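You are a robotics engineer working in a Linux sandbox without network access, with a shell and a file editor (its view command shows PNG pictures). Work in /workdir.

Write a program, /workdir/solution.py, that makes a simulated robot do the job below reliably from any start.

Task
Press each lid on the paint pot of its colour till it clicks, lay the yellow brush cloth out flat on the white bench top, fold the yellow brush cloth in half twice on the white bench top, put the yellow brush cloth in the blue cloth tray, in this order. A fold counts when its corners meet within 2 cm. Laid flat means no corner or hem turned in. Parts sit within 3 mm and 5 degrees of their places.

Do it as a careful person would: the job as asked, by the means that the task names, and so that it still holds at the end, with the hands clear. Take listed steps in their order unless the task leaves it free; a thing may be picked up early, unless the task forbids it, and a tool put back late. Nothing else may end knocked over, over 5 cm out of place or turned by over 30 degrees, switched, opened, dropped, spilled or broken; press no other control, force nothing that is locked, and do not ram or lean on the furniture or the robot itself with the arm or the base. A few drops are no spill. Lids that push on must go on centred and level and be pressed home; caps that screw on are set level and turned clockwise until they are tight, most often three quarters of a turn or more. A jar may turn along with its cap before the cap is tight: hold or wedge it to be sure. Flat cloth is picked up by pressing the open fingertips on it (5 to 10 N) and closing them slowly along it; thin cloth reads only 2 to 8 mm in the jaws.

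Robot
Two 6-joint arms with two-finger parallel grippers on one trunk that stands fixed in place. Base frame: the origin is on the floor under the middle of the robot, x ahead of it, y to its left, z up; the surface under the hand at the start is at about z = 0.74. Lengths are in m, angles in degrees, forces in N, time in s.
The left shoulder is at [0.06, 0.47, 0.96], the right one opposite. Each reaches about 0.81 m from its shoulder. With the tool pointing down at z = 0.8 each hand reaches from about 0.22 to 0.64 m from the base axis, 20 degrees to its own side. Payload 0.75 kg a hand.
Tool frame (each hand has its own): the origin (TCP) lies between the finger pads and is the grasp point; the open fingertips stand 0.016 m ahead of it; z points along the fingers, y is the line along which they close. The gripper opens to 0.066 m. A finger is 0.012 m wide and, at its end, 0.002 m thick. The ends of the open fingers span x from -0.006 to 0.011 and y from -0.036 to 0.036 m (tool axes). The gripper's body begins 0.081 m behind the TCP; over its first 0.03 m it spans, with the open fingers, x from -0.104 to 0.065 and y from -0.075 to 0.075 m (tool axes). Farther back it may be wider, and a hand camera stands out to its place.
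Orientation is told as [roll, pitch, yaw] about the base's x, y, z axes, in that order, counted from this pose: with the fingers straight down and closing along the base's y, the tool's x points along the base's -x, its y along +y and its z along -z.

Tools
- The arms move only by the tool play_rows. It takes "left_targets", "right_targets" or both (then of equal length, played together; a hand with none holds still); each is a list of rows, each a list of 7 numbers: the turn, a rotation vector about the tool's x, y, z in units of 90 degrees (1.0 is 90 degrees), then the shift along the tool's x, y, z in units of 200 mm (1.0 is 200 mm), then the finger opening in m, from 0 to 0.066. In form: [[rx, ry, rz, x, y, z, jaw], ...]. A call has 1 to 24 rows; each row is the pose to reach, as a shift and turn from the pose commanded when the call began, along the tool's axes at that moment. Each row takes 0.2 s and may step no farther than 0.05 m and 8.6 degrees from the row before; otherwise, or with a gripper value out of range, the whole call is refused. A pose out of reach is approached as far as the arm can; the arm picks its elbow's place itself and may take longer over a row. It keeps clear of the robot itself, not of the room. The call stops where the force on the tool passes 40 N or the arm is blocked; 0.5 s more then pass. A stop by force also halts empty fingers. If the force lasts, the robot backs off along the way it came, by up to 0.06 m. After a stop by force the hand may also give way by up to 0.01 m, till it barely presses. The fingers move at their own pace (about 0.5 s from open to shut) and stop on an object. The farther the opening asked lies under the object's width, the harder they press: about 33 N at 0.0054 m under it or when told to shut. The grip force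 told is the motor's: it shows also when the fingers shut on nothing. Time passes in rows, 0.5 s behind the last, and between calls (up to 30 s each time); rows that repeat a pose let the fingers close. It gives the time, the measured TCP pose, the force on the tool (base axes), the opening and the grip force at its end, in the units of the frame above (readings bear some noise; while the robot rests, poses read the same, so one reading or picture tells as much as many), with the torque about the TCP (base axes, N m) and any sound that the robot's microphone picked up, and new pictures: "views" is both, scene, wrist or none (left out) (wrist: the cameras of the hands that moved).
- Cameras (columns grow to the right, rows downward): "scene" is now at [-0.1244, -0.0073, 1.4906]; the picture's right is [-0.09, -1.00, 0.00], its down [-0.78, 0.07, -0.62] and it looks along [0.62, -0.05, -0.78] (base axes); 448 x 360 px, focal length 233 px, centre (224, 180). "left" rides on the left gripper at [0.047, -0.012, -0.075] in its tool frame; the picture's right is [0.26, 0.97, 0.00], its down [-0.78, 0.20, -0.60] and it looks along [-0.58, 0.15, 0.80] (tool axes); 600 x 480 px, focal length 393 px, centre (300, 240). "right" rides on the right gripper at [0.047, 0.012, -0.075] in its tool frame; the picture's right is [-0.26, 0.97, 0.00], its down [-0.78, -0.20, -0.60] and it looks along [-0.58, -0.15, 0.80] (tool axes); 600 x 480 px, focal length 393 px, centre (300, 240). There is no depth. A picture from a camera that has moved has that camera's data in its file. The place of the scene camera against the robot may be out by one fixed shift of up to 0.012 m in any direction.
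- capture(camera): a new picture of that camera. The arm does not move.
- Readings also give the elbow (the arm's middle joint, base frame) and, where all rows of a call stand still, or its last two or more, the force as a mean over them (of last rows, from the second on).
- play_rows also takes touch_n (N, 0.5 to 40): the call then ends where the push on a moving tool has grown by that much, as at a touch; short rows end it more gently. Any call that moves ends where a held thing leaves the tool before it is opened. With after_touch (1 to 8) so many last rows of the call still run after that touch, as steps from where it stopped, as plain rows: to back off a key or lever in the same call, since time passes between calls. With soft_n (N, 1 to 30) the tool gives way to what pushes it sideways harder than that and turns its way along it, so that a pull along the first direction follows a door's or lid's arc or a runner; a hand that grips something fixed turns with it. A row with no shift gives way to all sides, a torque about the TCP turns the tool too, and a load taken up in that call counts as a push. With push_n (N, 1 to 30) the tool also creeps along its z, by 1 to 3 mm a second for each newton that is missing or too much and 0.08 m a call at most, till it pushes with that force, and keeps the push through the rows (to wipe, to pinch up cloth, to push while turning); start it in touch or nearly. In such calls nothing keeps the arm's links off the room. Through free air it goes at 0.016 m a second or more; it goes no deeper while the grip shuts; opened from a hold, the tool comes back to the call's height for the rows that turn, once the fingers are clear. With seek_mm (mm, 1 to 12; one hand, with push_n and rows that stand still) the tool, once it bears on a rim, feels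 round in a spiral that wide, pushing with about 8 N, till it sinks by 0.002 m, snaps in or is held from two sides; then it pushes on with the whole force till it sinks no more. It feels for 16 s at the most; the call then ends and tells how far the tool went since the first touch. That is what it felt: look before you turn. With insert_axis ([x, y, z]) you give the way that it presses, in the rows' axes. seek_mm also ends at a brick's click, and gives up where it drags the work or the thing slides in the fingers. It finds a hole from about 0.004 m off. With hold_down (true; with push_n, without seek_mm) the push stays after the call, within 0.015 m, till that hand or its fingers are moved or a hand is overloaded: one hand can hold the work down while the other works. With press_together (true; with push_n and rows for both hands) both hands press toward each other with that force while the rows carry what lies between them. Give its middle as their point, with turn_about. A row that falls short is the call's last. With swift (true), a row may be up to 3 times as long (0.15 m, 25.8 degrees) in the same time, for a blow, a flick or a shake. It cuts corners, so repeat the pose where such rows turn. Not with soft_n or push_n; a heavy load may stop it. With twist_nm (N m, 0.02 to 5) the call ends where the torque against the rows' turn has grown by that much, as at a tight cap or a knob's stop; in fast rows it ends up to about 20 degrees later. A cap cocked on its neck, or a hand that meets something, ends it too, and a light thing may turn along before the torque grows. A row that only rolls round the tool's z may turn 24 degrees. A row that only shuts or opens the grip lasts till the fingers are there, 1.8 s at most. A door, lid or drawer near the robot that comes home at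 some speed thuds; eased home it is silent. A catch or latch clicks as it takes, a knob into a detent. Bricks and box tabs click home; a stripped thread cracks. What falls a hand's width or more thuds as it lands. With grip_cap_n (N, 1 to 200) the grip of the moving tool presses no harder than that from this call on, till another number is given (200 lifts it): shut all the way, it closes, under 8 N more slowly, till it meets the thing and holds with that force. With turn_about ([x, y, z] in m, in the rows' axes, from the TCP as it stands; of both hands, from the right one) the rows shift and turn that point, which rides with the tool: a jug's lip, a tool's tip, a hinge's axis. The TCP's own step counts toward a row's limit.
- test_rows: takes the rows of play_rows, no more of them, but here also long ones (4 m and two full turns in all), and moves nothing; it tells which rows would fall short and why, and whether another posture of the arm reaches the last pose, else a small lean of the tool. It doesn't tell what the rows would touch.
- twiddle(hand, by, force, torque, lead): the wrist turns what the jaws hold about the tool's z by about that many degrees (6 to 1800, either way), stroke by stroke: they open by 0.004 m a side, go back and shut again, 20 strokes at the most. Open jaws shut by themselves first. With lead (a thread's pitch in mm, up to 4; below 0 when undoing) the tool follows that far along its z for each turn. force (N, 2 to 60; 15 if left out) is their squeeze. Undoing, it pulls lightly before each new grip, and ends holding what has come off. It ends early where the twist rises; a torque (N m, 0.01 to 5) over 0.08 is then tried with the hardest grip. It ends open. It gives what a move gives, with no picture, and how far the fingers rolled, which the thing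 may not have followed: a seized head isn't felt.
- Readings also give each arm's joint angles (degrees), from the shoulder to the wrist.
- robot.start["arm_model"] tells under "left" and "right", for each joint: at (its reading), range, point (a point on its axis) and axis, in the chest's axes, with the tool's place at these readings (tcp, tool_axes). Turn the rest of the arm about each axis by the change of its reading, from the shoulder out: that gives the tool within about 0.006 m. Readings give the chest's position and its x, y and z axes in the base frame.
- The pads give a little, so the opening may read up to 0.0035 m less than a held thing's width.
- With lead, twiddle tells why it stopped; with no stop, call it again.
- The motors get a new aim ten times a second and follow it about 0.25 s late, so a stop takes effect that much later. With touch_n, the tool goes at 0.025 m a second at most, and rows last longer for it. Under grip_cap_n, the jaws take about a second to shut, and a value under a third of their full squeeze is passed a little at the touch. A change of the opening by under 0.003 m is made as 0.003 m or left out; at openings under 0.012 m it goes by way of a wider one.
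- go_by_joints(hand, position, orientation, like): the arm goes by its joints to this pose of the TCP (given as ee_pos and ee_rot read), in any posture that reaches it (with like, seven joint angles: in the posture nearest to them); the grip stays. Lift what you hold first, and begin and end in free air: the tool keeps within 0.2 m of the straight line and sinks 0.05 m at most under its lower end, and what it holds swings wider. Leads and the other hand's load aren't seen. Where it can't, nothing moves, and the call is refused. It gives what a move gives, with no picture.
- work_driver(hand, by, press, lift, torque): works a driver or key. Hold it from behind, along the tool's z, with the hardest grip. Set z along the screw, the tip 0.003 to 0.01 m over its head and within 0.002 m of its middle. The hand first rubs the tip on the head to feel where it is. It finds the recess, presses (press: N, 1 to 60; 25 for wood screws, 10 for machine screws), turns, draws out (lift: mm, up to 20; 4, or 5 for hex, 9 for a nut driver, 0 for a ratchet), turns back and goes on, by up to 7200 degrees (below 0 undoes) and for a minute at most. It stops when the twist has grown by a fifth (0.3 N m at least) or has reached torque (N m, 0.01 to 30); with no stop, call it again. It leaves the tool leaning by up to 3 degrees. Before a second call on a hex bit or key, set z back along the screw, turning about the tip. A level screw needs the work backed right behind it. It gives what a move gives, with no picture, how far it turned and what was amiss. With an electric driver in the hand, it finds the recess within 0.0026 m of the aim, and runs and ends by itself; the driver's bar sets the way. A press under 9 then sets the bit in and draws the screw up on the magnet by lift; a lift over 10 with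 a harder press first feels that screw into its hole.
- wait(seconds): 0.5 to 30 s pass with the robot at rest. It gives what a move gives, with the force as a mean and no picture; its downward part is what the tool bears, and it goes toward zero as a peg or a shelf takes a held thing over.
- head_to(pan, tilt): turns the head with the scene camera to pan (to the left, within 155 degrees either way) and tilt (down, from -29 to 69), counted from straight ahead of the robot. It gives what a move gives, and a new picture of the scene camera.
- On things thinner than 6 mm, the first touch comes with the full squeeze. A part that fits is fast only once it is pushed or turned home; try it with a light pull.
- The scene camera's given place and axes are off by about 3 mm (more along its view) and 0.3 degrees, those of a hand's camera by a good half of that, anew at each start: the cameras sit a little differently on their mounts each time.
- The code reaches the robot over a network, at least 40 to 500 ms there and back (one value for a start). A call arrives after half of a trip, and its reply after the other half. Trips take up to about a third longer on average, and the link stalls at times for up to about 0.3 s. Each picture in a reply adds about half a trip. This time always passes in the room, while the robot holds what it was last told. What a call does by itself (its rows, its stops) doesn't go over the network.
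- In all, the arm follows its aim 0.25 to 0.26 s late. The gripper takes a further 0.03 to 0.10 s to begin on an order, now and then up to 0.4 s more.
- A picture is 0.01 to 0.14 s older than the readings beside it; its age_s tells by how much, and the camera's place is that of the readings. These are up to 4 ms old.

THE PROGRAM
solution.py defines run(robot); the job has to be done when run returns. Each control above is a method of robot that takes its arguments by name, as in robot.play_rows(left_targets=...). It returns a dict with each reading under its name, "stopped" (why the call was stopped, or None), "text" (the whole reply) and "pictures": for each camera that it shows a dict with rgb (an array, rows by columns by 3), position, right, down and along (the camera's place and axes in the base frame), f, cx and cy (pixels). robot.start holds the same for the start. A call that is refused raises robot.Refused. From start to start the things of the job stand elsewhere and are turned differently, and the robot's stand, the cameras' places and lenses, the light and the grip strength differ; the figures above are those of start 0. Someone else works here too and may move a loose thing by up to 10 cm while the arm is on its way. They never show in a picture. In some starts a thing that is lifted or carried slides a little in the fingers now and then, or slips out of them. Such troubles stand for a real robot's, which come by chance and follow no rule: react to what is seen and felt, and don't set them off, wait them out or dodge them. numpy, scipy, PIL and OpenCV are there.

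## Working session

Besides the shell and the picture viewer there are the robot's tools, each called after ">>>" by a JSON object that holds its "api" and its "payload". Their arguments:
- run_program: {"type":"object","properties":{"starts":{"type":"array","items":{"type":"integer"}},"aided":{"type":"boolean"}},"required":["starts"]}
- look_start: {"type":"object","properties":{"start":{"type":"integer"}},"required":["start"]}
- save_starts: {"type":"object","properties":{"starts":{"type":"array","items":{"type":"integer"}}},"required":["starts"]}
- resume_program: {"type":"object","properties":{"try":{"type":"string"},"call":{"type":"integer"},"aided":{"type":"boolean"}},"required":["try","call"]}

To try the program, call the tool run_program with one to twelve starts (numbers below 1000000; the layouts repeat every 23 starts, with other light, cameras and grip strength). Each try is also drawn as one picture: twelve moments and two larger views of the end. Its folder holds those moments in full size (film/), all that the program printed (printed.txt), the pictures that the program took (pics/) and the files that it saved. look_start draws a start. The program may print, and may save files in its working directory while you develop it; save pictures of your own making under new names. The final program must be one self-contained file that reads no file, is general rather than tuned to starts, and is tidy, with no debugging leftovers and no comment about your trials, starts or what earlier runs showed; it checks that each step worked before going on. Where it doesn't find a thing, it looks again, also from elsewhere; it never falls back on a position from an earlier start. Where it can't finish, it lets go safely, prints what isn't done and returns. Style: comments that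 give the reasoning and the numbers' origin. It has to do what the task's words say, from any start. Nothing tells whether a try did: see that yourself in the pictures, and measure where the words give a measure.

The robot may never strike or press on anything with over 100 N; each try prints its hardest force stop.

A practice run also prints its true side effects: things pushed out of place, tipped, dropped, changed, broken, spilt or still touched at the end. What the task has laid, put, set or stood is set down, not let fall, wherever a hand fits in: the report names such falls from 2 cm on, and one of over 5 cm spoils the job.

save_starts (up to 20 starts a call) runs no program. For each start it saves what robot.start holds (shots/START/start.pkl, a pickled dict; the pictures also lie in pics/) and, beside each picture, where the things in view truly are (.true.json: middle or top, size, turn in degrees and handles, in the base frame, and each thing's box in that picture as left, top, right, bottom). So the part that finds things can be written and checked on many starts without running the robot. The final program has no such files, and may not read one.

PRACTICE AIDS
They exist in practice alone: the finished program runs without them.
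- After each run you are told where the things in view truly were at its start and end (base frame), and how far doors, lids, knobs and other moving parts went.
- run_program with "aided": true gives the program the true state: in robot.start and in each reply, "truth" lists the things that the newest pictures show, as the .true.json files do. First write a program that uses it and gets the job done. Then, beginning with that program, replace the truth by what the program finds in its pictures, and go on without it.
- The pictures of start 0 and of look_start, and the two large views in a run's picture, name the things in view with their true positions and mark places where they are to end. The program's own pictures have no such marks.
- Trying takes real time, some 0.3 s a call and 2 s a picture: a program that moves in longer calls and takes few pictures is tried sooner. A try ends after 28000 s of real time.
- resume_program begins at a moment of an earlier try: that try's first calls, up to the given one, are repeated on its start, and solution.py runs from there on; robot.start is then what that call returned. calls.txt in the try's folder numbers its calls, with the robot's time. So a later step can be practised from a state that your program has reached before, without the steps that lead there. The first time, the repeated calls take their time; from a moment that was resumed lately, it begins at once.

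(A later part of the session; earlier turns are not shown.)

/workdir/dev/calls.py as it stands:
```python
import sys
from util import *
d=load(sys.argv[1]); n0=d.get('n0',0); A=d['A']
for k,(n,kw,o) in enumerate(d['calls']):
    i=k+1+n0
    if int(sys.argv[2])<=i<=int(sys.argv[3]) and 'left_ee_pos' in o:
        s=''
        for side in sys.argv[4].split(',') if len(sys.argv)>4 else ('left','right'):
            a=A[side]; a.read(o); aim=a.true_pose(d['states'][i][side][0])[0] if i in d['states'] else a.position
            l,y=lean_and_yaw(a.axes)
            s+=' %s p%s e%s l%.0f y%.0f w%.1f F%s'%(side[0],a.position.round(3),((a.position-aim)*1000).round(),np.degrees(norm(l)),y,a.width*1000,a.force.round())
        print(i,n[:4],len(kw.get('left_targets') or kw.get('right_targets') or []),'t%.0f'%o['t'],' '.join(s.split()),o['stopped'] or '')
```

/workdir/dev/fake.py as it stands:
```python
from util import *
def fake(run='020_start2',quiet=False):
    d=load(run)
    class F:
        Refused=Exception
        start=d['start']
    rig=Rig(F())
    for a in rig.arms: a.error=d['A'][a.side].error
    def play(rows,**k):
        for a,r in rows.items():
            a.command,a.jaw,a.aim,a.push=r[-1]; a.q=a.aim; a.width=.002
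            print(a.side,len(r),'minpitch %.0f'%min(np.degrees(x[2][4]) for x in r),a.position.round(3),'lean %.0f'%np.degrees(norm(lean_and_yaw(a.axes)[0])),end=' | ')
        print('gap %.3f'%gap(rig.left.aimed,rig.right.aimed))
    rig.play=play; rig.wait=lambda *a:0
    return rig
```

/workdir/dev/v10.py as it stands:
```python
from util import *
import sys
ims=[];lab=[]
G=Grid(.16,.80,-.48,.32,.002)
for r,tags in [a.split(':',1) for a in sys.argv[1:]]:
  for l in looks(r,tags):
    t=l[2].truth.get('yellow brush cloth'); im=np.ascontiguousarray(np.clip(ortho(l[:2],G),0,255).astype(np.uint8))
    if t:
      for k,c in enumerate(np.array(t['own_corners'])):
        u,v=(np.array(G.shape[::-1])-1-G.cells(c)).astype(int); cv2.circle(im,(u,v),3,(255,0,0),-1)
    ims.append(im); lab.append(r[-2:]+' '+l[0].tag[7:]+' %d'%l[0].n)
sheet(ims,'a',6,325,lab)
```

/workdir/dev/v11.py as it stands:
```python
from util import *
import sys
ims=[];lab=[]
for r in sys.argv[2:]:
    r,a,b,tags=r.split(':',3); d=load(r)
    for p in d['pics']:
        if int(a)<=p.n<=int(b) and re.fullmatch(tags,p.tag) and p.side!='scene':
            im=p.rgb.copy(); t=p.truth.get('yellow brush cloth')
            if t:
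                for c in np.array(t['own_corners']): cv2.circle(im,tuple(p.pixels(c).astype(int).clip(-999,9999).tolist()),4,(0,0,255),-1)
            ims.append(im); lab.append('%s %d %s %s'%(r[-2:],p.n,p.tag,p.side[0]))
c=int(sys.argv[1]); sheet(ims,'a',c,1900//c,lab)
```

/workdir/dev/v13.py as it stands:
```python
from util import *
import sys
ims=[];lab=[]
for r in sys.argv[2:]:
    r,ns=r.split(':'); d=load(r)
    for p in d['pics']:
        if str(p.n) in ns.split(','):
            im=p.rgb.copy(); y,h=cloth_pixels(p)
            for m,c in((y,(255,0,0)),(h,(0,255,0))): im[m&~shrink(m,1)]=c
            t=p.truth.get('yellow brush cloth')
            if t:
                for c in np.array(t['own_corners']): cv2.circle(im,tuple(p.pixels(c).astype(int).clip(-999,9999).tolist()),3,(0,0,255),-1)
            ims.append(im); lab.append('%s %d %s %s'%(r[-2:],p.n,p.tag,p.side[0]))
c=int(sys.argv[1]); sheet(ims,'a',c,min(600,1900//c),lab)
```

View /workdir/dev/a.png

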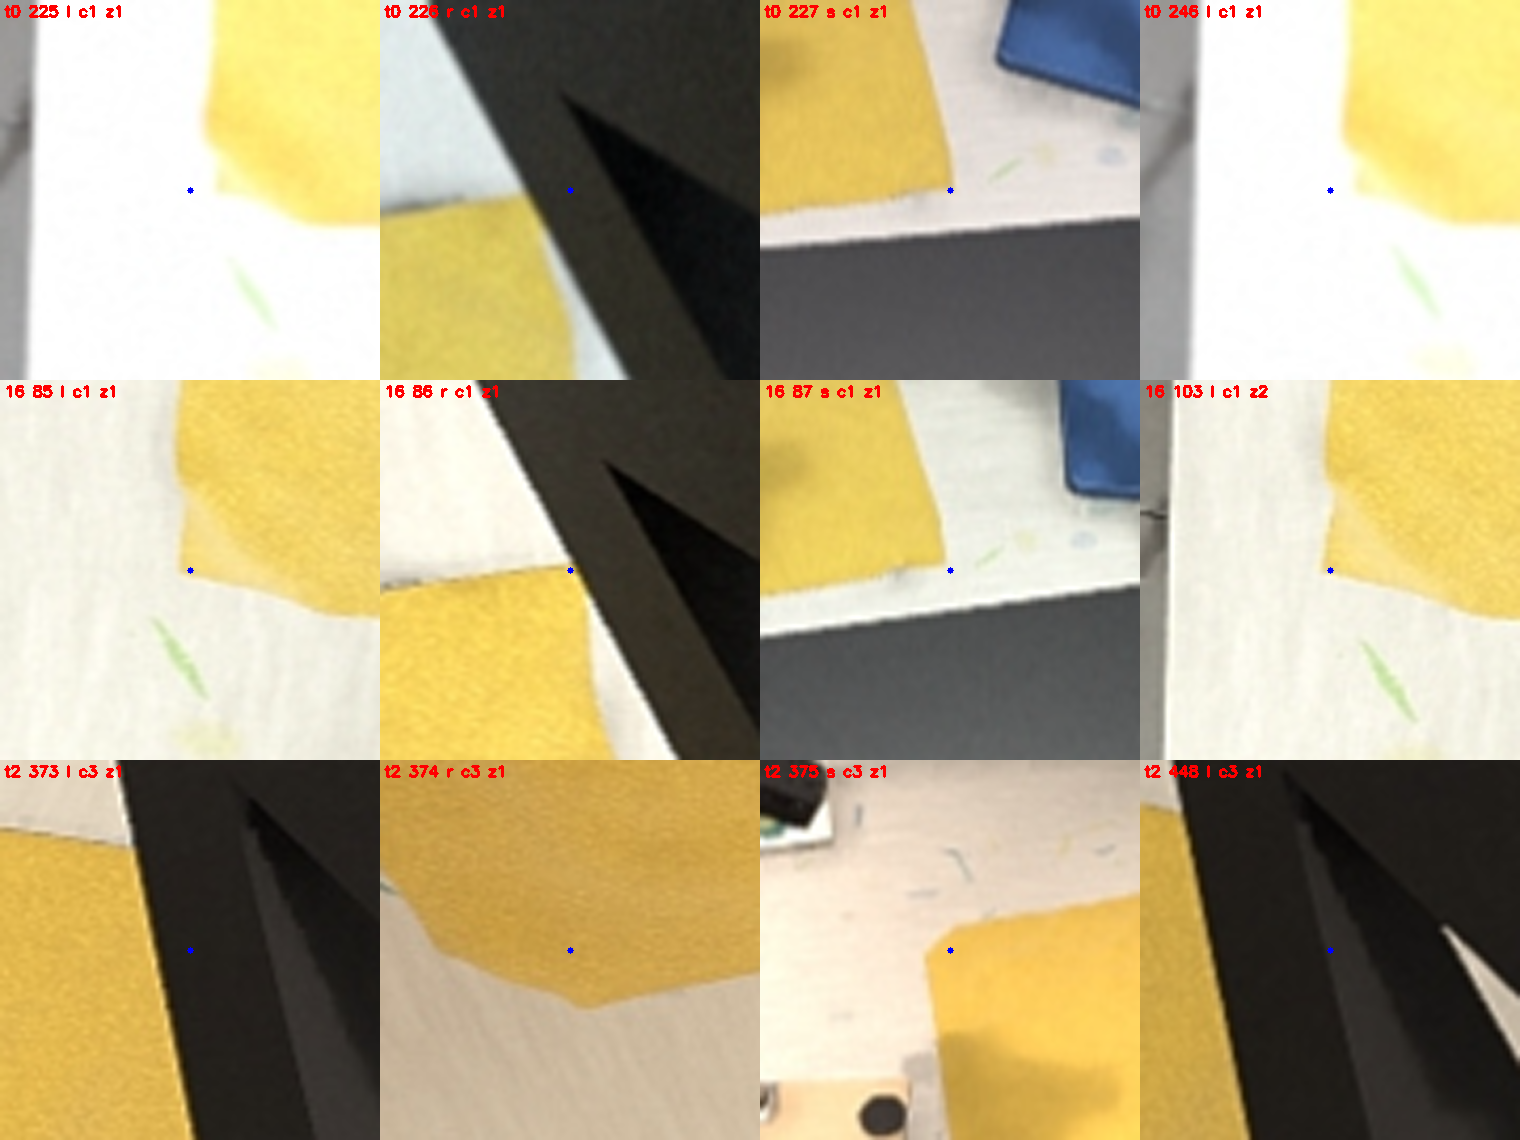

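```bash
cd /workdir; cat dev/src_ctx9/80_fold.py
```

```text
# ---------------------------------------------------------------- folding, and into the tray
# A pinched corner stays rumpled, and an edge that trails comes out straight. So the hands pinch the
# cloth on the line of the fold, lift it till the halves hang side by side, and drag them down flat.

FOLD_EDGE = 0.305   # the hands, leaning away from the robot, can let go of a fold at this x
FOLD_FORCE = 16.0   # pressed this hard, both fingertips draw in as much cloth, and all its layers


def check_fold(outline, size):
    """Halves that miss each other show as a packet that is too long, or not a full rectangle."""
    if max(abs(outline.size - size)) > 0.025 or outline.share * LONG * SHORT < 0.85 * outline.size.prod():
        raise Setback("a fold hasn't come out even")
    return outline


def fold_across(rig, outline, lane):
    """The first fold, which halves the long sides. Returns the new outline."""
    middle = outline.points.mean(0)
    sides = outline.chord(middle, outline.across, 0.1)
    # On each side, midway between the cloth's ends as they lie there.
    points = {arm: outline.chord(side - arm.sign * 0.035 * outline.across, outline.ahead, 0.04).mean(0)
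              + arm.sign * 0.017 * outline.across for arm, side in zip(rig.arms, sides[::-1])}
    line = points[rig.left] - points[rig.right]
    holds = {arm: grip_along(arm, points[arm], np.cross(line, UP)) for arm in rig.arms}
    pinch(rig, holds, FOLD_FORCE)
    still_held(*rig.arms)
    rig.move({arm: [Way(position + (LONG / 2 + 0.02) * UP)] for arm, (position, _) in holds.items()}, speed=0.1)
    # The half that lands in front is drawn under the other one only after about 9 cm of dragging.
    stance = abreast(rig, norm(line), 5)
    lay(rig, stance, [FOLD_EDGE + LONG / 2 + 0.09, lane], [FOLD_EDGE, lane], LONG / 2 - 0.02)
    # The fingers tip over before they open, so that the fold lies down too.
    lead(rig, ([FOLD_EDGE, lane, BENCH_Z + 0.012], turned(stance, turn(np.radians(15) * -LEFT))), speed=0.06)
    still_held(*rig.arms)
    lift_off(rig, *rig.arms)
    return check_fold(look_at_cloth(rig, lane), [LONG / 2 + 0.005, SHORT + 0.005])


def towing(way, lean):
    """Axes for drawing a fold along `way`: closing along it, the fingers leaning back to the cloth."""
    return tool_axes(bearing(way) + 90, lean, bearing(-way))


# The second fold's way down: share of the run, height of the fingertips, lean of the fingers.
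SECOND_FOLD = [(0, 0.135, 45), (0.09, 0.088, 45), (0.5, 0.075, 45), (0.77, 0.05, 38), (0.93, 0.025, 30), (1, 0.012, 28)]


def fold_along(rig, outline, room):
    """The second fold. Its line is too short for two hands, so one takes it in the middle and lays
    it down toward the tray, with the lane's whole width as its run. Returns the new outline."""
    arm = rig.right
    middle = outline.points.mean(0)
    point = outline.chord(middle + 0.03 * outline.ahead, outline.across, 0.1).mean(0) - 0.03 * outline.ahead
    position, axes = grip_along(arm, point, outline.across)
    pinch(rig, {arm: (position, axes)}, FOLD_FORCE)
    still_held(arm)
    way, start = -LEFT, np.array([point[0], room.left - 0.045, BENCH_Z])
    run = min(start[1] - room.tray.left_end - 0.075, 0.26)
    # Its corners hang 0.16 m under the fingers.
    rig.move({arm: [Way(position + 0.18 * UP), Way(start + 0.18 * UP, towing(way, 45))]}, speed=0.1)
    rig.move({arm: [Way(start + share * run * way + height * UP, towing(way, lean))
                    for share, height, lean in SECOND_FOLD]}, speed=0.08)
    still_held(arm)
    lift_off(rig, arm)
    return check_fold(look_at_cloth(rig, room.lane), [LONG / 2 + 0.005, SHORT / 2 + 0.012])


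def put_in_tray(rig, outline, room):
    """Take the packet by its last fold and tow it over the rim. All layers are held there and trail
    behind, so they stay as they lie."""
    arm, tray = rig.right, Tray(rig)
    room.tray = tray
    way = -outline.across
    fold = outline.chord(outline.points.mean(0), way, 0.04)[1]
    # One fingertip comes down 15 mm outside the fold and shoves it up against the other, which stands still.
    # The lean of 6 degrees lets the one stand on the bench and the other on the packet.
    pinch(rig, {arm: (fold - 0.01 * way + 0.004 * UP, towing(way, 6))}, opening=0.05, slide=-0.025 * way)
    still_held(arm)
    # A smooth curve that ends along the tray's short sides, with the packet in its middle.
    start, end = at_height(arm.aimed[0], 0), at_height(tray.middle + 0.05 * tray.rightward, 0)
    span = norm(end - start)
    points = [start, start + 0.3 * span * way, end - 0.45 * span * tray.rightward, end]
    ways = []
    for t in np.linspace(0, 1, 11)[1:]:
        place = np.array([(1 - t) ** 3, 3 * t * (1 - t) ** 2, 3 * t * t * (1 - t), t ** 3]) @ points
        course = np.array([(1 - t) ** 2, 2 * t * (1 - t), t * t]) @ np.diff(points, axis=0)
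        height = np.interp(norm(end - place), [0, 0.06], [TRAY_FLOOR + 0.014, TRAY_RIM + 0.035])
        ways.append(Way(at_height(place, height), towing(course, 30)))
    rig.move({arm: ways}, speed=0.06)
    still_held(arm)
    lift_off(rig, arm)
    room.tray = Tray(rig)
    packet = Outline(cloth_plan(room.tray.pictures, TRAY_FLOOR + 0.006)[0])
    if room.tray.inside(packet.border).min() < 0 or abs(packet.share / outline.share - 1) > 0.2:
        raise Setback("the cloth doesn't lie folded in the tray")
```

```bash
cd /workdir && RE="F1 |F2 |EDGE|AHEAD|tips|moved" N=170 dev/sm 028 11 1; for r in 024 025 026 027; do echo "#### $r"; grep -hE "F1 |F2 |FOLD|fold" runs/${r}_start*/log.txt | sed -E 's/\. / /g; s/\.\]/]/g; s/  +/ /g' | cut -c1-150 | head -24; done
```

```text
== 11
175 335s EDGE left from tip (in,aside,up) [ 2 18 -8]
175 335s EDGE right from tip (in,aside,up) [ -4 -21 2]
175 335s moved [41 -5] [-18 9] [38 5] [-6 5]
180 344s AHEAD [513 58] [ 500 -221] true [517 57] [ 513 -232]
184 348s F1 held L [-50 -5] R [-55 21] z [16 1 10 2] far [517 57] [ 507 -234]
184 348s tips [467 34 13] [ 457 -193 11]
188 353s F1 opened L [-49 -1] R [-53 12] z [11 1 10 2] far [517 57] [ 509 -234]
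197 364s F1 folded L [-32 -1] R [-25 14] z [19 1 19 2] far [517 57] [ 509 -234]
204 381s EDGE right from tip (in,aside,up) [ 28 -24 10] [-48 -72 -15]
204 381s moved [-1 -7] [-1 -7] [-47 56] [-27 -7]
210 391s F2 held [19 96] [42 96] [-28 73] z [16 1 9 9] max 105 at [474 -46] open 0.24 top 0.779
210 391s tips [427 20 15]
213 395s F2 opened [22 92] [40 92] [-24 80] z [ 8 1 6 11] max 101 at [476 -42] open 0.24 top 0.783
222 406s F2 folded [-18 -11] [ -1 -11] [-65 -23] z [6 1 7 1] max 69 at [517 61] open 0.25 top 0.789
229 424s EDGE right from tip (in,aside,up) [ 75 -39 -6]
229 424s moved [ 9 -2] [ 9 -5] [9 6] [13 -5]
232 431s F2 towing [-19 -6] [-1 -5] [-63 -20] z [10 1 9 2] max 66 at [ 531 -161] open 0.2 top 0.823
234 436s F2 towed [-18 4] [-1 4] [-61 -6] z [ 9 5 10 6] max 61 at [ 554 -344] open 0.23 top 0.796
247 454s F2 in tray [-19 5] [-2 5] [-62 -6] z [ 9 5 10 5] max 62 at [ 555 -344] open 0.26 top 0.785
== 1
90 181s SETBACK it found no way there; nothing moved swing_to<swing_to<swing_to<swing<hold_diagonal
212 456s EDGE left from tip (in,aside,up) [ 7 16 -1]
212 456s EDGE right from tip (in,aside,up) [ 5 -18 -8]
212 456s moved [39 1] [-8 4] [38 17] [-3 1]
217 466s AHEAD [509 25] [ 485 -217] true [499 19] [ 507 -257]
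221 471s F1 held L [-27 -4] R [-65 49] z [ 6 1 12 1] far [498 19] [ 507 -256]
221 471s tips [461 3 13] [ 442 -186 12]
225 476s F1 opened L [-27 11] R [-55 30] z [8 1 4 1] far [498 21] [ 514 -256]
234 488s F1 folded L [-11 11] R [-56 31] z [14 1 4 1] far [498 21] [ 514 -256]
244 504s F1 corrected L [-4 9] R [-55 32] z [16 1 4 1] far [510 10] [ 512 -260]
 pinch(rig, holds, EDGE_FORCE, toward={arm: inward for arm, (_, inward) in edges.items()})
#### 024
[80 180/587] ## unfold
[87 186/592] OUT unfold open 0.73 area 0.741 size [366 308] yaw 0 clean 0100 d [289 271 272 258 463 287] top 0.771
[138 306/930] setback unfold the cloth isn't in the fingers
[224 514/1413] ## unfold
[231 521/1419] OUT unfold open 0.7 area 0.716 size [322 313] yaw 3 clean 0100 d [263 292 183 244 347 343] top 0.783
[292 666/1740] setback unfold the cloth isn't in the fingers
[95 212/565] ## unfold
[102 219/573] OUT unfold open 0.8 area 0.841 size [354 322] yaw 7 clean 1100 d [291 263 257 291 391 387] top 0.766
[221 517/1263] ## unfold
[228 524/1275] OUT unfold open 0.87 area 0.906 size [369 332] yaw -5 clean 1100 d [324 294 316 291 431 435] top 0.763
[293 688/1535] ## fold1
[300 695/1544] OUT fold1 open 0.5 area 0.531 size [210 300] yaw 0 clean 1111 d [ 15 297 6 291 295 293] top 0.756
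[320 757/1706] ## fold2
[327 766/1715] OUT fold2 open 0.28 area 0.272 size [175 222] yaw 15 clean 0101 d [94 63 69 8 71 98] top 0.776
[81 183/437] ## unfold
[88 189/443] OUT unfold open 0.91 area 0.969 size [415 303] yaw -2 clean 1110 d [414 257 305 296 394 496] top 0.772
[153 326/651] ## fold1
[160 332/656] OUT fold1 open 0.51 area 0.531 size [211 301] yaw -1 clean 1111 d [ 8 295 5 296 298 293] top 0.755
[180 412/834] ## fold2
[187 419/844] OUT fold2 open 0.27 area 0.265 size [161 213] yaw 13 clean 1110 d [12 24 49 16 35 25] top 0.766
[187 419/844] setback fold2 again
[250 550/1129] setback unfold the cloth is out of reach
[337 734/1536] ## unfold
[344 740/1545] OUT unfold open 0.87 area 0.918 size [385 335] yaw 2 clean 1100 d [288 276 363 292 462 395] top 0.775
#### 025
[76 174/579] ## unfold
[83 180/587] OUT unfold open 0.42 area 0.380 size [438 169] yaw -19 clean 0000 d [380 197 191 67 183 386] top 0.782
[112 251/752] setback unfold the cloth isn't in the fingers [g, hold_diagonal, still_held]
[190 408/1185] setback unfold the cloth isn't in the fingers [g, hold_diagonal, still_held]
[37 80/339] setback unfold an arm couldn't follow its path [g, hold_diagonal, go]
[78 174/627] setback unfold the cloth isn't in the fingers [g, hold_diagonal, still_held]
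[119 269/868] setback unfold the hanging cloth isn't seen [g, hold_diagonal, g]
[207 414/1301] ## unfold
[214 419/1307] OUT unfold open 0.75 area 0.722 size [396 291] yaw -1 clean 0110 d [386 277 376 128 412 437] top 0.781
[135 304/902] ## unfold
[142 310/910] OUT unfold open 0.92 area 0.922 size [399 337] yaw -3 clean 0011 d [372 270 370 296 456 476] top 0.771
[270 704/1814] ## fold1
[277 710/1821] OUT fold1 open 0.56 area 0.547 size [238 307] yaw 3 clean 0101 d [ 81 257 75 296 295 278] top 0.782
[79 164/595] setback unfold the cloth is out of reach [g, hold_short_side, flap_grip]
[142 293/965] setback unfold the cloth isn't in the fingers [g, hold_short_side, still_held]
[62 125/416] setback unfold the cloth is out of reach [g, hold_short_side, flap_grip]
[145 287/866] setback unfold the cloth is out of reach [g, hold_short_side, flap_grip]
[244 485/1409] setback unfold the cloth is out of reach [g, hold_short_side, flap_grip]
[130 278/750] ## unfold
[137 284/758] OUT unfold open 0.95 area 0.930 size [420 316] yaw -4 clean 0111 d [399 268 377 295 470 483] top 0.778
[269 634/1488] ## fold1
[276 641/1501] OUT fold1 open 0.54 area 0.520 size [226 326] yaw 0 clean 1101 d [ 63 289 45 297 253 330] top 0.757
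[107 199/651] setback unfold the cloth isn't in the fingers [g, hold_short_side, still_held]
[195 382/1244] ## unfold
#### 026
#### 027
[341 766/1980] PINCH fold_across [2.3, 2.5] from [-204 201 215 -195] in [40 33 45 40]
[347 783/2035] LAID fold_across open 0.5 d [ 38 288 27 290 315 264] top 0.782
[356 796/2051] OUT fold_across: share 0.51 [211 315] yaw -3 1101 open 0.52 d [ 38 287 26 290 314 264] top 0.765
[361 814/2082] PINCH fold_along [2.1] from [ 147 119 -167 -143] in [ 3 17 17 9]
[371 832/2135] LAID fold_along open 0.28 d [ 85 31 166 266 101 185] top 0.782
[380 844/2149] OUT fold_along:fold_across share 0.25 [177 258] yaw -17 0010 open 0.28 d [ 79 31 168 266 99 190] top 0.784
[380 844/2149] SETBACK a fold hasn't come out even check_fold<fold_along<do_cloth<_run_code<_run_module_as_main
[589 1393/3884] PINCH fold_across [2.5, 2.8] from [ 213 -203 -201 206] in [22 27 40 42]
[321 726/1758] PINCH fold_across [2.7, 2.7] from [ 208 -207 -204 209] in [44 44 25 20]
[327 744/1809] LAID fold_across open 0.47 d [ 13 292 8 294 300 286] top 0.779
[336 756/1825] OUT fold_across: share 0.50 [210 302] yaw -3 1111 open 0.51 d [ 13 292 8 294 300 286] top 0.757
[345 782/1865] PINCH fold_along [2.1] from [-159 -150 141 135] in [18 11 -3 11]
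[355 799/1922] LAID fold_along open 0.29 d [149 239 108 21 117 145] top 0.8
[364 810/1938] OUT fold_along:fold_across share 0.28 [172 246] yaw 20 0011 open 0.3 d [150 238 108 20 118 145] top 0.798
[364 810/1938] SETBACK a fold hasn't come out even check_fold<fold_along<do_cloth<_run_code<_run_module_as_main
[581 1385/3750] PINCH fold_across [3.6, 2.4] from [ 200 -217 -198 215] in [47 40 38 30]
[587 1402/3799] LAID fold_across open 0.49 d [ 33 294 40 296 326 263] top 0.771
[596 1414/3817] OUT fold_across: share 0.48 [210 324] yaw 0 1100 open 0.51 d [ 33 294 40 296 326 263] top 0.771
[604 1439/3858] PINCH fold_along [9] from [ 161 129 -165 -134] in [24 7 24 23]
[359 762/1816] PINCH fold_across [2.4, 2.4] from [ 213 -201 -205 209] in [22 24 25 25]
[365 777/1857] LAID fold_across open 0.49 d [ 11 292 5 295 299 288] top 0.776
[374 788/1870] OUT fold_across: share 0.50 [211 301] yaw 1 1111 open 0.52 d [ 11 292 5 295 299 288] top 0.756
[382 815/1925] PINCH fold_along [2.8] from [-144 -137 155 151] in [ 6 -0 9 13]
[392 830/1978] LAID fold_along open 0.25 d [72 39 20 53 37 21] top 0.78
```

```bash
cd /workdir && RE="OUT spread:(lay_out|draw_back)|SETBACK|PINCH (take|hold)" N=112 dev/sm 028 5 6 9 12 14 15 22 | grep -v "no way there" | sed -E 's/<_run_code.*//; s/spread://; s/share //'
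```

```text
== 5
158 334s PINCH hold_short_side [2.2]
175 370s lay_out 0.93 [409 313] yaw -6 0011 open 0.96 d [377 252 391 295 499 441] top 0.76
193 412s draw_back 0.99 [420 302] yaw 0 1111 FLAT open 1 d [403 280 412 293 509 488] top 0.752
199 430s PINCH take_edge [11.1, 1.9]
212 456s SETBACK the cloth isn't in the fingers still_held<lay_edge<fold_across
== 6
129 246s PINCH hold_short_side [2.2]
146 280s lay_out 0.76 [420 297] yaw -8 1011 open 0.99 d [415 281 403 295 495 506] top 0.746
146 280s SETBACK the hands would touch each other keep_apart<move<hover<drag<hang_over_edge
227 433s SETBACK the hanging corner escapes the fingers hold_diagonal<spread
396 763s PINCH hold_short_side [2]
413 797s lay_out 0.89 [402 318] yaw -6 0011 open 0.89 d [397 296 387 239 454 492] top 0.771
427 832s draw_back 0.99 [422 300] yaw 3 1111 FLAT open 1 d [416 292 414 291 505 510] top 0.749
428 832s SETBACK the cloth is out of reach first<grip_along<take_edge<take_edge<fold_across
== 9
78 149s PINCH hold_short_side [1.6]
82 158s SETBACK the cloth isn't in the fingers still_held<shake<lay_out<spread
254 473s PINCH hold_short_side [4.6]
271 505s lay_out 0.89 [402 303] yaw -4 0011 open 0.94 d [372 274 396 294 495 458] top 0.753
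287 540s draw_back 0.97 [419 301] yaw 4 1011 open 0.99 d [411 290 415 278 507 496] top 0.757
307 586s draw_back 0.99 [422 303] yaw -2 1111 FLAT open 1 d [411 290 414 285 507 499] top 0.753
314 607s PINCH take_edge [2.2, 1.6]
341 638s SETBACK the hands would touch each other keep_apart<move<hover<pinch<pinch
== 12
111 218s PINCH hold_short_side [2.2]
128 254s lay_out 0.70 [394 300] yaw 0 0101 open 0.73 d [402 273 349 124 458 359] top 0.766
146 297s draw_back 0.81 [436 302] yaw 8 0101 open 0.82 d [409 285 403 124 500 382] top 0.758
167 351s draw_back 0.79 [424 264] yaw 5 1111 open 0.8 d [416 221 385 118 474 380] top 0.757
167 351s SETBACK the cloth doesn't lie flat spread
225 470s PINCH hold_short_side [2.4]
234 499s SETBACK an arm couldn't follow its path play<move<lift_off<lay_out<spread
== 14
76 163s PINCH hold_short_side [0]
85 184s PINCH hold_short_side [2.2]
102 220s lay_out 0.88 [368 322] yaw 3 0111 open 0.88 d [318 284 320 293 428 433] top 0.762
117 257s draw_back 0.99 [426 299] yaw 2 1111 FLAT open 1 d [413 293 414 286 502 508] top 0.754
123 274s PINCH take_edge [2.5, 11.8]
136 299s SETBACK the cloth isn't in the fingers still_held<lay_edge<fold_across
== 15
60 109s PINCH hold_short_side [2.3]
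77 141s lay_out 0.73 [411 297] yaw -2 0111 open 0.76 d [404 267 398 133 495 379] top 0.763
94 178s draw_back 0.79 [431 256] yaw 3 1111 open 0.81 d [412 212 400 139 475 403] top 0.764
110 217s draw_back 0.79 [432 258] yaw 0 1101 open 0.8 d [413 219 401 132 472 406] top 0.764
110 217s SETBACK the cloth doesn't lie flat spread
168 320s PINCH hold_short_side [2.1]
185 352s lay_out 0.93 [415 313] yaw -7 1111 open 0.95 d [390 280 373 283 491 456] top 0.767
201 387s draw_back 0.99 [425 298] yaw 1 1111 FLAT open 1 d [409 288 405 280 507 485] top 0.752
207 402s PINCH take_edge [10.4, 2.3]
242 457s PINCH take_edge [2.1]
269 503s PINCH take_edge [3.9]
271 503s SETBACK a pose is out of reach move<tow
== 22
108 201s PINCH hold_short_side [2.3]
125 234s lay_out 0.79 [404 309] yaw -4 1011 open 0.83 d [392 266 394 185 488 412] top 0.769
141 271s draw_back 0.86 [418 294] yaw 2 1111 open 0.87 d [411 289 409 184 495 444] top 0.763
147 290s PINCH take_near_end [3, 2.6]
164 322s lay_out 0.77 [379 317] yaw 1 0111 open 0.8 d [383 275 363 187 464 406] top 0.77
181 359s draw_back 0.90 [420 296] yaw 0 1101 open 0.91 d [412 293 401 184 501 432] top 0.759
185 380s PINCH take_near_end [7.9, 11.2]
202 412s lay_out 0.79 [370 366] yaw 1 0011 open 0.78 d [364 286 355 186 463 387] top 0.775
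218 448s draw_back 0.90 [420 298] yaw 2 1111 open 0.92 d [415 296 401 188 503 435] top 0.759
218 448s SETBACK the cloth doesn't lie flat spread
242 493s PINCH take_near_end [7.9, 10.6]
259 526s lay_out 0.76 [378 340] yaw 2 0011 open 0.77 d [344 286 354 186 456 378] top 0.775
275 561s draw_back 0.88 [421 296] yaw -1 1111 open 0.88 d [414 295 407 185 500 442] top 0.76
281 580s PINCH take_near_end [3, 9.9]
298 613s lay_out 0.71 [367 333] yaw 1 0011 open 0.73 d [343 275 378 186 464 384] top 0.774
315 649s draw_back 0.98 [420 303] yaw 2 1111 FLAT open 1 d [412 292 409 294 507 502] top 0.746
320 668s PINCH take_edge [4, 2.6]
332 686s SETBACK the cloth isn't in the fingers still_held<lay_edge<fold_across
```

```bash
cd /workdir/dev && python3 v10.py 028_start12:'spread:(lay_out|draw_back)' 028_start15:'spread:(lay_out|draw_back)' 028_start22:'spread:(lay_out|draw_back)' 028_start9:'spread:(lay_out|draw_back)' && echo ok
```

```text
ok
```

View /workdir/dev/a.png

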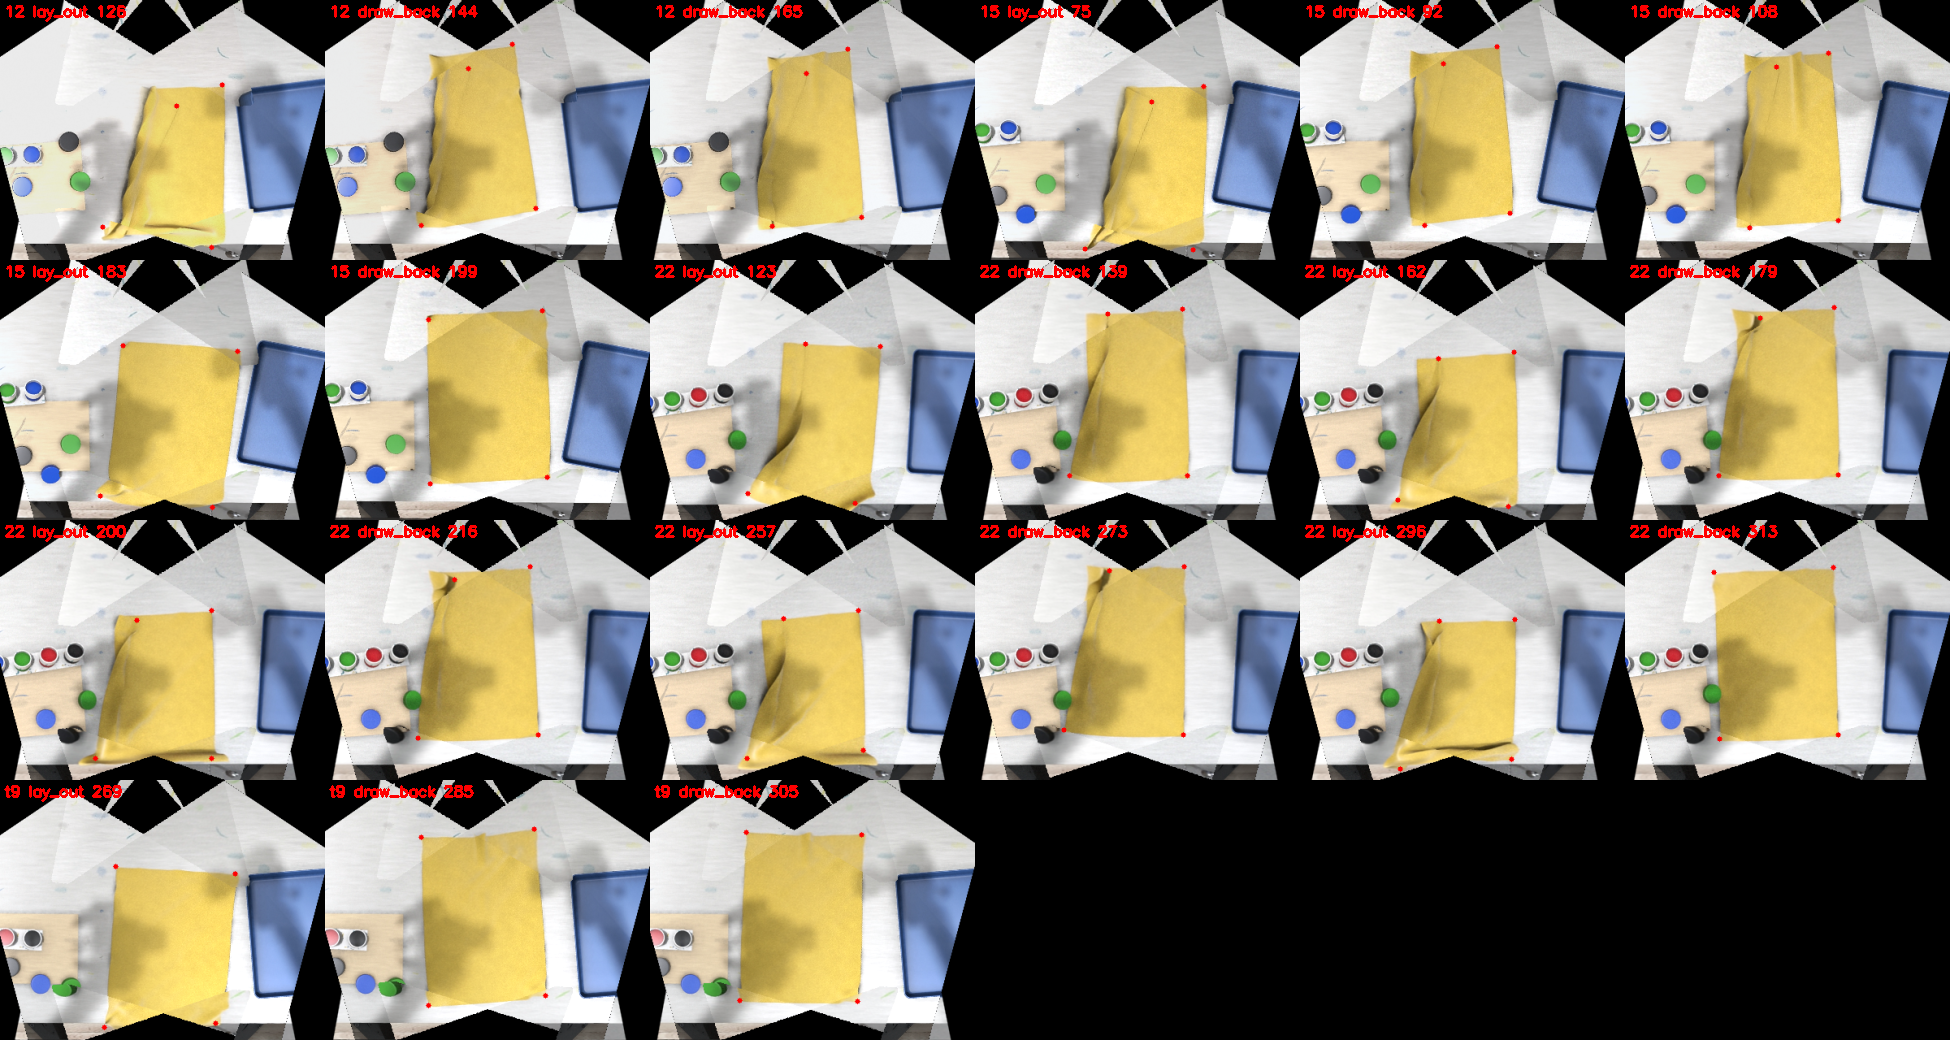

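```bash
cd /workdir/dev && grep -h ">>" ../runs/028_start12/log.txt | tail -3 | cut -c1-260; grep -h ">>" ../runs/028_start16/log.txt | tail -2 | cut -c1-260; python3 calls.py 028_start12 232 235; python3 v13.py 3 028_start6:144,145,146
```

```text
[161 360/795]    >> stopped in row 7 (right hand): the held thing left the tool; the commanded pose is now the measured one
[346 754/1621]    >> stopped in row 12 (right hand): the arm was blocked; the commanded pose is now the measured one
232 play 12 t493 l p[0.285 0.036 0.808] e[ -8. -19. 9.] l18 y-91 w1.8 F[ 1. -13. 1.] r p[ 0.29 -0.163 0.804] e[-3. 16. 6.] l17 y92 w2.4 F[ 1. 13. -0.] 
233 play 7 t495 l p[0.218 0.037 0.768] e[ -7. -17. 8.] l32 y-87 w1.8 F[ -0. -14. -0.] r p[ 0.223 -0.162 0.764] e[-2. 17. 4.] l32 y87 w2.4 F[-0. 14. -1.] 
234 play 6 t499 l p[0.212 0.025 0.773] e[0. 0. 0.] l33 y-88 w66.0 F[ 1. -1. -1.] r p[ 0.227 -0.176 0.761] e[0. 0. 0.] l31 y87 w66.0 F[-1. 0. 1.] 
235 play 3 t500 l p[0.212 0.025 0.773] e[-0. 0. -0.] l33 y-88 w66.0 F[ 1. -1. -0.] r p[ 0.227 -0.177 0.761] e[-0. -0. -0.] l31 y87 w66.0 F[-1. -0. 1.] 
```

View /workdir/dev/a.png

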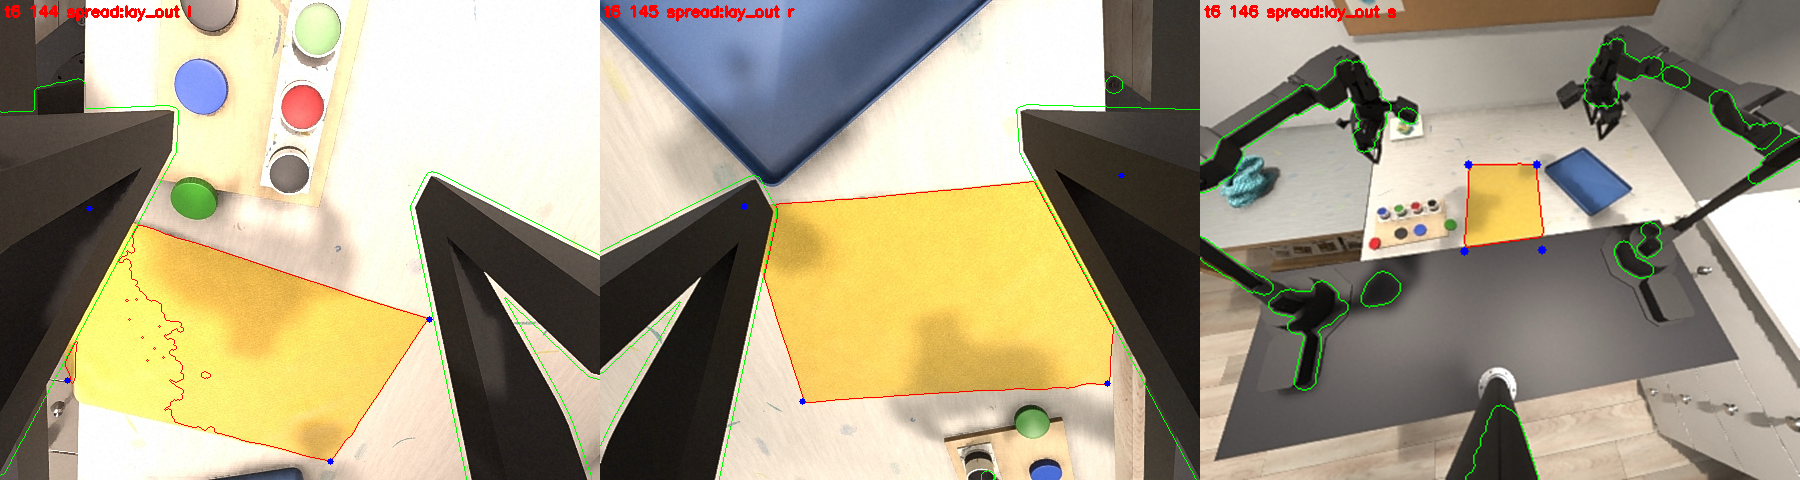

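```bash
cd /workdir/dev && python3 v11.py 4 028_start11:170:200:'ahead|held|opened' 028_start1:210:230:'ahead|held|opened'; cat t4.py
```

```text
from fake import *
from lay2 import things,rect as trect
import sol,sys,traceback
rig=fake('023_start2')
rig.settle=lambda *a,**k:0
def swing_to(arm,q,h):
    rig.keep_apart({arm:np.linspace(arm.aim,q,20)}); arm.aim=arm.q=q
rig.swing_to=swing_to
worst=[99,9,9]
def play(rows,**k):
    for a,r in rows.items():
        a.command,a.jaw,a.aim,a.push=r[-1]; a.q=a.aim; a.width=.002 if a.jaw==0 else a.jaw
        p=[np.degrees(x[2][4]) for x in r]; worst[0]=min(worst[0],min(np.abs(p)))
        for x in r:
            p,ax=a.true_pose(x[2]); b=p+BODY@ax.T; worst[2]=min(worst[2],b[:,2].min())
            if not np.all((b[:,0]>ROBOT_FRONT)|(b[:,2]>ROBOT_FRONT_TOP)): print('BODY',a.side,p.round(3)); break
    worst[1]=min(worst[1],gap(rig.left.aimed,rig.right.aimed))
rig.play=play
def filled(corners):
    return cv2.fillPoly(np.zeros(PLAN.shape,np.uint8),[np.round(PLAN.cells(corners)).astype(np.int32)],1)>0
def corners(x0,x1,y,w,yaw=0):
    c=np.array([(x0+x1)/2,y,0]); return np.array([c+i*heading(yaw)*(x1-x0)/2+j*heading(yaw+90)*w/2 for i,j in((1,1),(1,-1),(-1,-1),(-1,1))])
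def rect(*a): return Outline(filled(corners(*a)))
def home():
    for a in rig.arms: a.aim=a.q=a.joints_for(np.array([.38,y+a.sign*.3,1.04]),side_on(a,-10)); a.jaw=OPEN
res=[]
def T(name,f):
    home(); worst[:]=99,9,9
    try:
        f()
        if worst[0]<12 or worst[1]<.008 or worst[2]<.79: res.append('%s p%.0f g%.3f b%.3f'%(name,*worst))
    except Setback as e: res.append('%s FAIL %s %s'%(name,str(e)[:22],' '.join('%s:%d'%(x.name,x.lineno) for x in traceback.extract_tb(e.__traceback__)[2:4])))
def shut(*arms):
    for a in arms or rig.arms: a.jaw=0;a.width=.002
S={}
class Pic: pass
rig.look=lambda a=None:(S.setdefault('looks',[]).append(a),Pic())[1]
sol.box_in=lambda *a:S['tray']
sol.cloth_plan=lambda *a:(S['mask'],None)
def lac(r,l):
    rig.move({arm:[Way(at_height(arm.aimed[0],max(arm.aimed[0][2],.9)),jaw=OPEN)] for arm in rig.arms})
    for arm in sorted(rig.arms,key=lambda arm:-arm.sign*(arm.aimed[0][1]-l)): rig.swing(arm,[.38,l+arm.sign*.3,1.04],side_on(arm,-10))
    return S['next']
sol.look_at_cloth=lac
def tail(r,arm):
    h=r.other(arm); t=h.position-S['L'][0]*UP; return [(arm.position,unit(t-arm.position))] if abs(t[2]-.915)<.16 else []
sol.sight_tail=tail
_tt=sol.take_tail
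def tt(*a):
    r=_tt(*a); S['L'].pop(0); return r
sol.take_tail=tt
_ca=sol.corners_ahead; d0=load('023_start2'); VIEWS=[]
def ca(r,way,ends):
    c=_ca(r,way,ends); ims=[]
    for a in r.arms:
        p,ax=a.aimed; cam=p+ax@[.047,-.012*a.sign,-.091]; C=ax@np.array([[.26*a.sign,.97,0],[-.78,.2*a.sign,-.6],[-.58,.15*a.sign,.8]]).T
        im=np.ascontiguousarray(np.dstack([255-d0['A'][a.side].fingers*200]*3).astype(np.uint8))
        def px(P): l=(P-cam)@C; return (l[...,:2]/l[...,2:].clip(.001)*393+[300,240]).clip(-3000,3000).astype(np.int32)
        q=np.array([c[r.left]-.1*way,c[r.left],c[r.right],c[r.right]-.1*way]); cv2.polylines(im,[px(q)],False,(255,0,0),3); VIEWS.append(im)
    return c
sol.corners_ahead=ca
for s in map(int,sys.argv[1:]):
    res.clear(); Tt=things(s); t=dict(Tt['cloth tray']); t['size']=[.23,.29]; S['tray']=trect(t); st=Tt['paint pot strip']
    pots={c:Round(POT,np.array(st['centre'])+[0,0,.017]+k*.0595*heading(st['yaw'])) for c,k in zip(COLOURS,(-1.5,-.5,.5,1.5))}
    room=Room(pots,trect(Tt['paint pot board'])[:,1].min()); y=-.05
    def clear():
        sol.measure_lid=lambda r,a,c,g:(look_aslant(r,a,g.top,a.outward(g.top)+np.array([10,40,70,100])),look_aslant(r,a,g.top,a.outward(g.top)-np.array([60,40,90,20])),g)[2]
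        def fr(g,*a): g.score=1; return g
        sol.fit_round=fr; sol.centre_round=fr; sol.holds_lid=lambda a:True
        _p=Tray.push
        def push(t,r,d): _p(t,r,d); S['tray']=S['tray']+d*t.rightward; res.append('push %.3f'%d)
        Tray.push=push; room.clear(rig); Tray.push=_p
        if len(room.tray.pictures)!=2: res.append('tray pics %d'%len(room.tray.pictures))
    T('clear',clear); y=room.lane
    for yaw in(-5,0,5):
        S['next']=rect(.29,.5,y,.298); S['mask']=filled(corners(.2,.49,y,.295,yaw))
        T('f1 %d'%yaw,lambda:fold_across(rig,rect(.26,.675,y,.295,yaw),y))
        for dx in(-.015,0,.02):
            f=min(room.left-.012,.09); S['mask']=filled(corners(.28+dx,.49+dx,f-.08,.15,yaw)); T('f2 %d %.2f'%(yaw,dx),lambda:fold_along(rig,rect(.278+dx,.49+dx,y,.298,yaw),room))
        m=room.tray.middle; S['mask']=filled(corners(m[0]-.105,m[0]+.105,m[1],.158,bearing(room.tray.rightward)+90)); T('tray%d'%yaw,lambda:put_in_tray(rig,rect(.278,.49,f-.08,.158,yaw),room))
    for a in rig.arms: T('down1',lambda:(shut(a),put_down(rig,y)))
    T('down2',lambda:(shut(),put_down(rig,y))); T('restore',lambda:room.restore(rig))
    print(s,'lane %.3f left %.3f'%(y,room.left),'strip',room.strip_shift.round(3),*res,sep=' | ')
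sheet(VIEWS[8:10]+VIEWS[12:14],'a',4,300)
```

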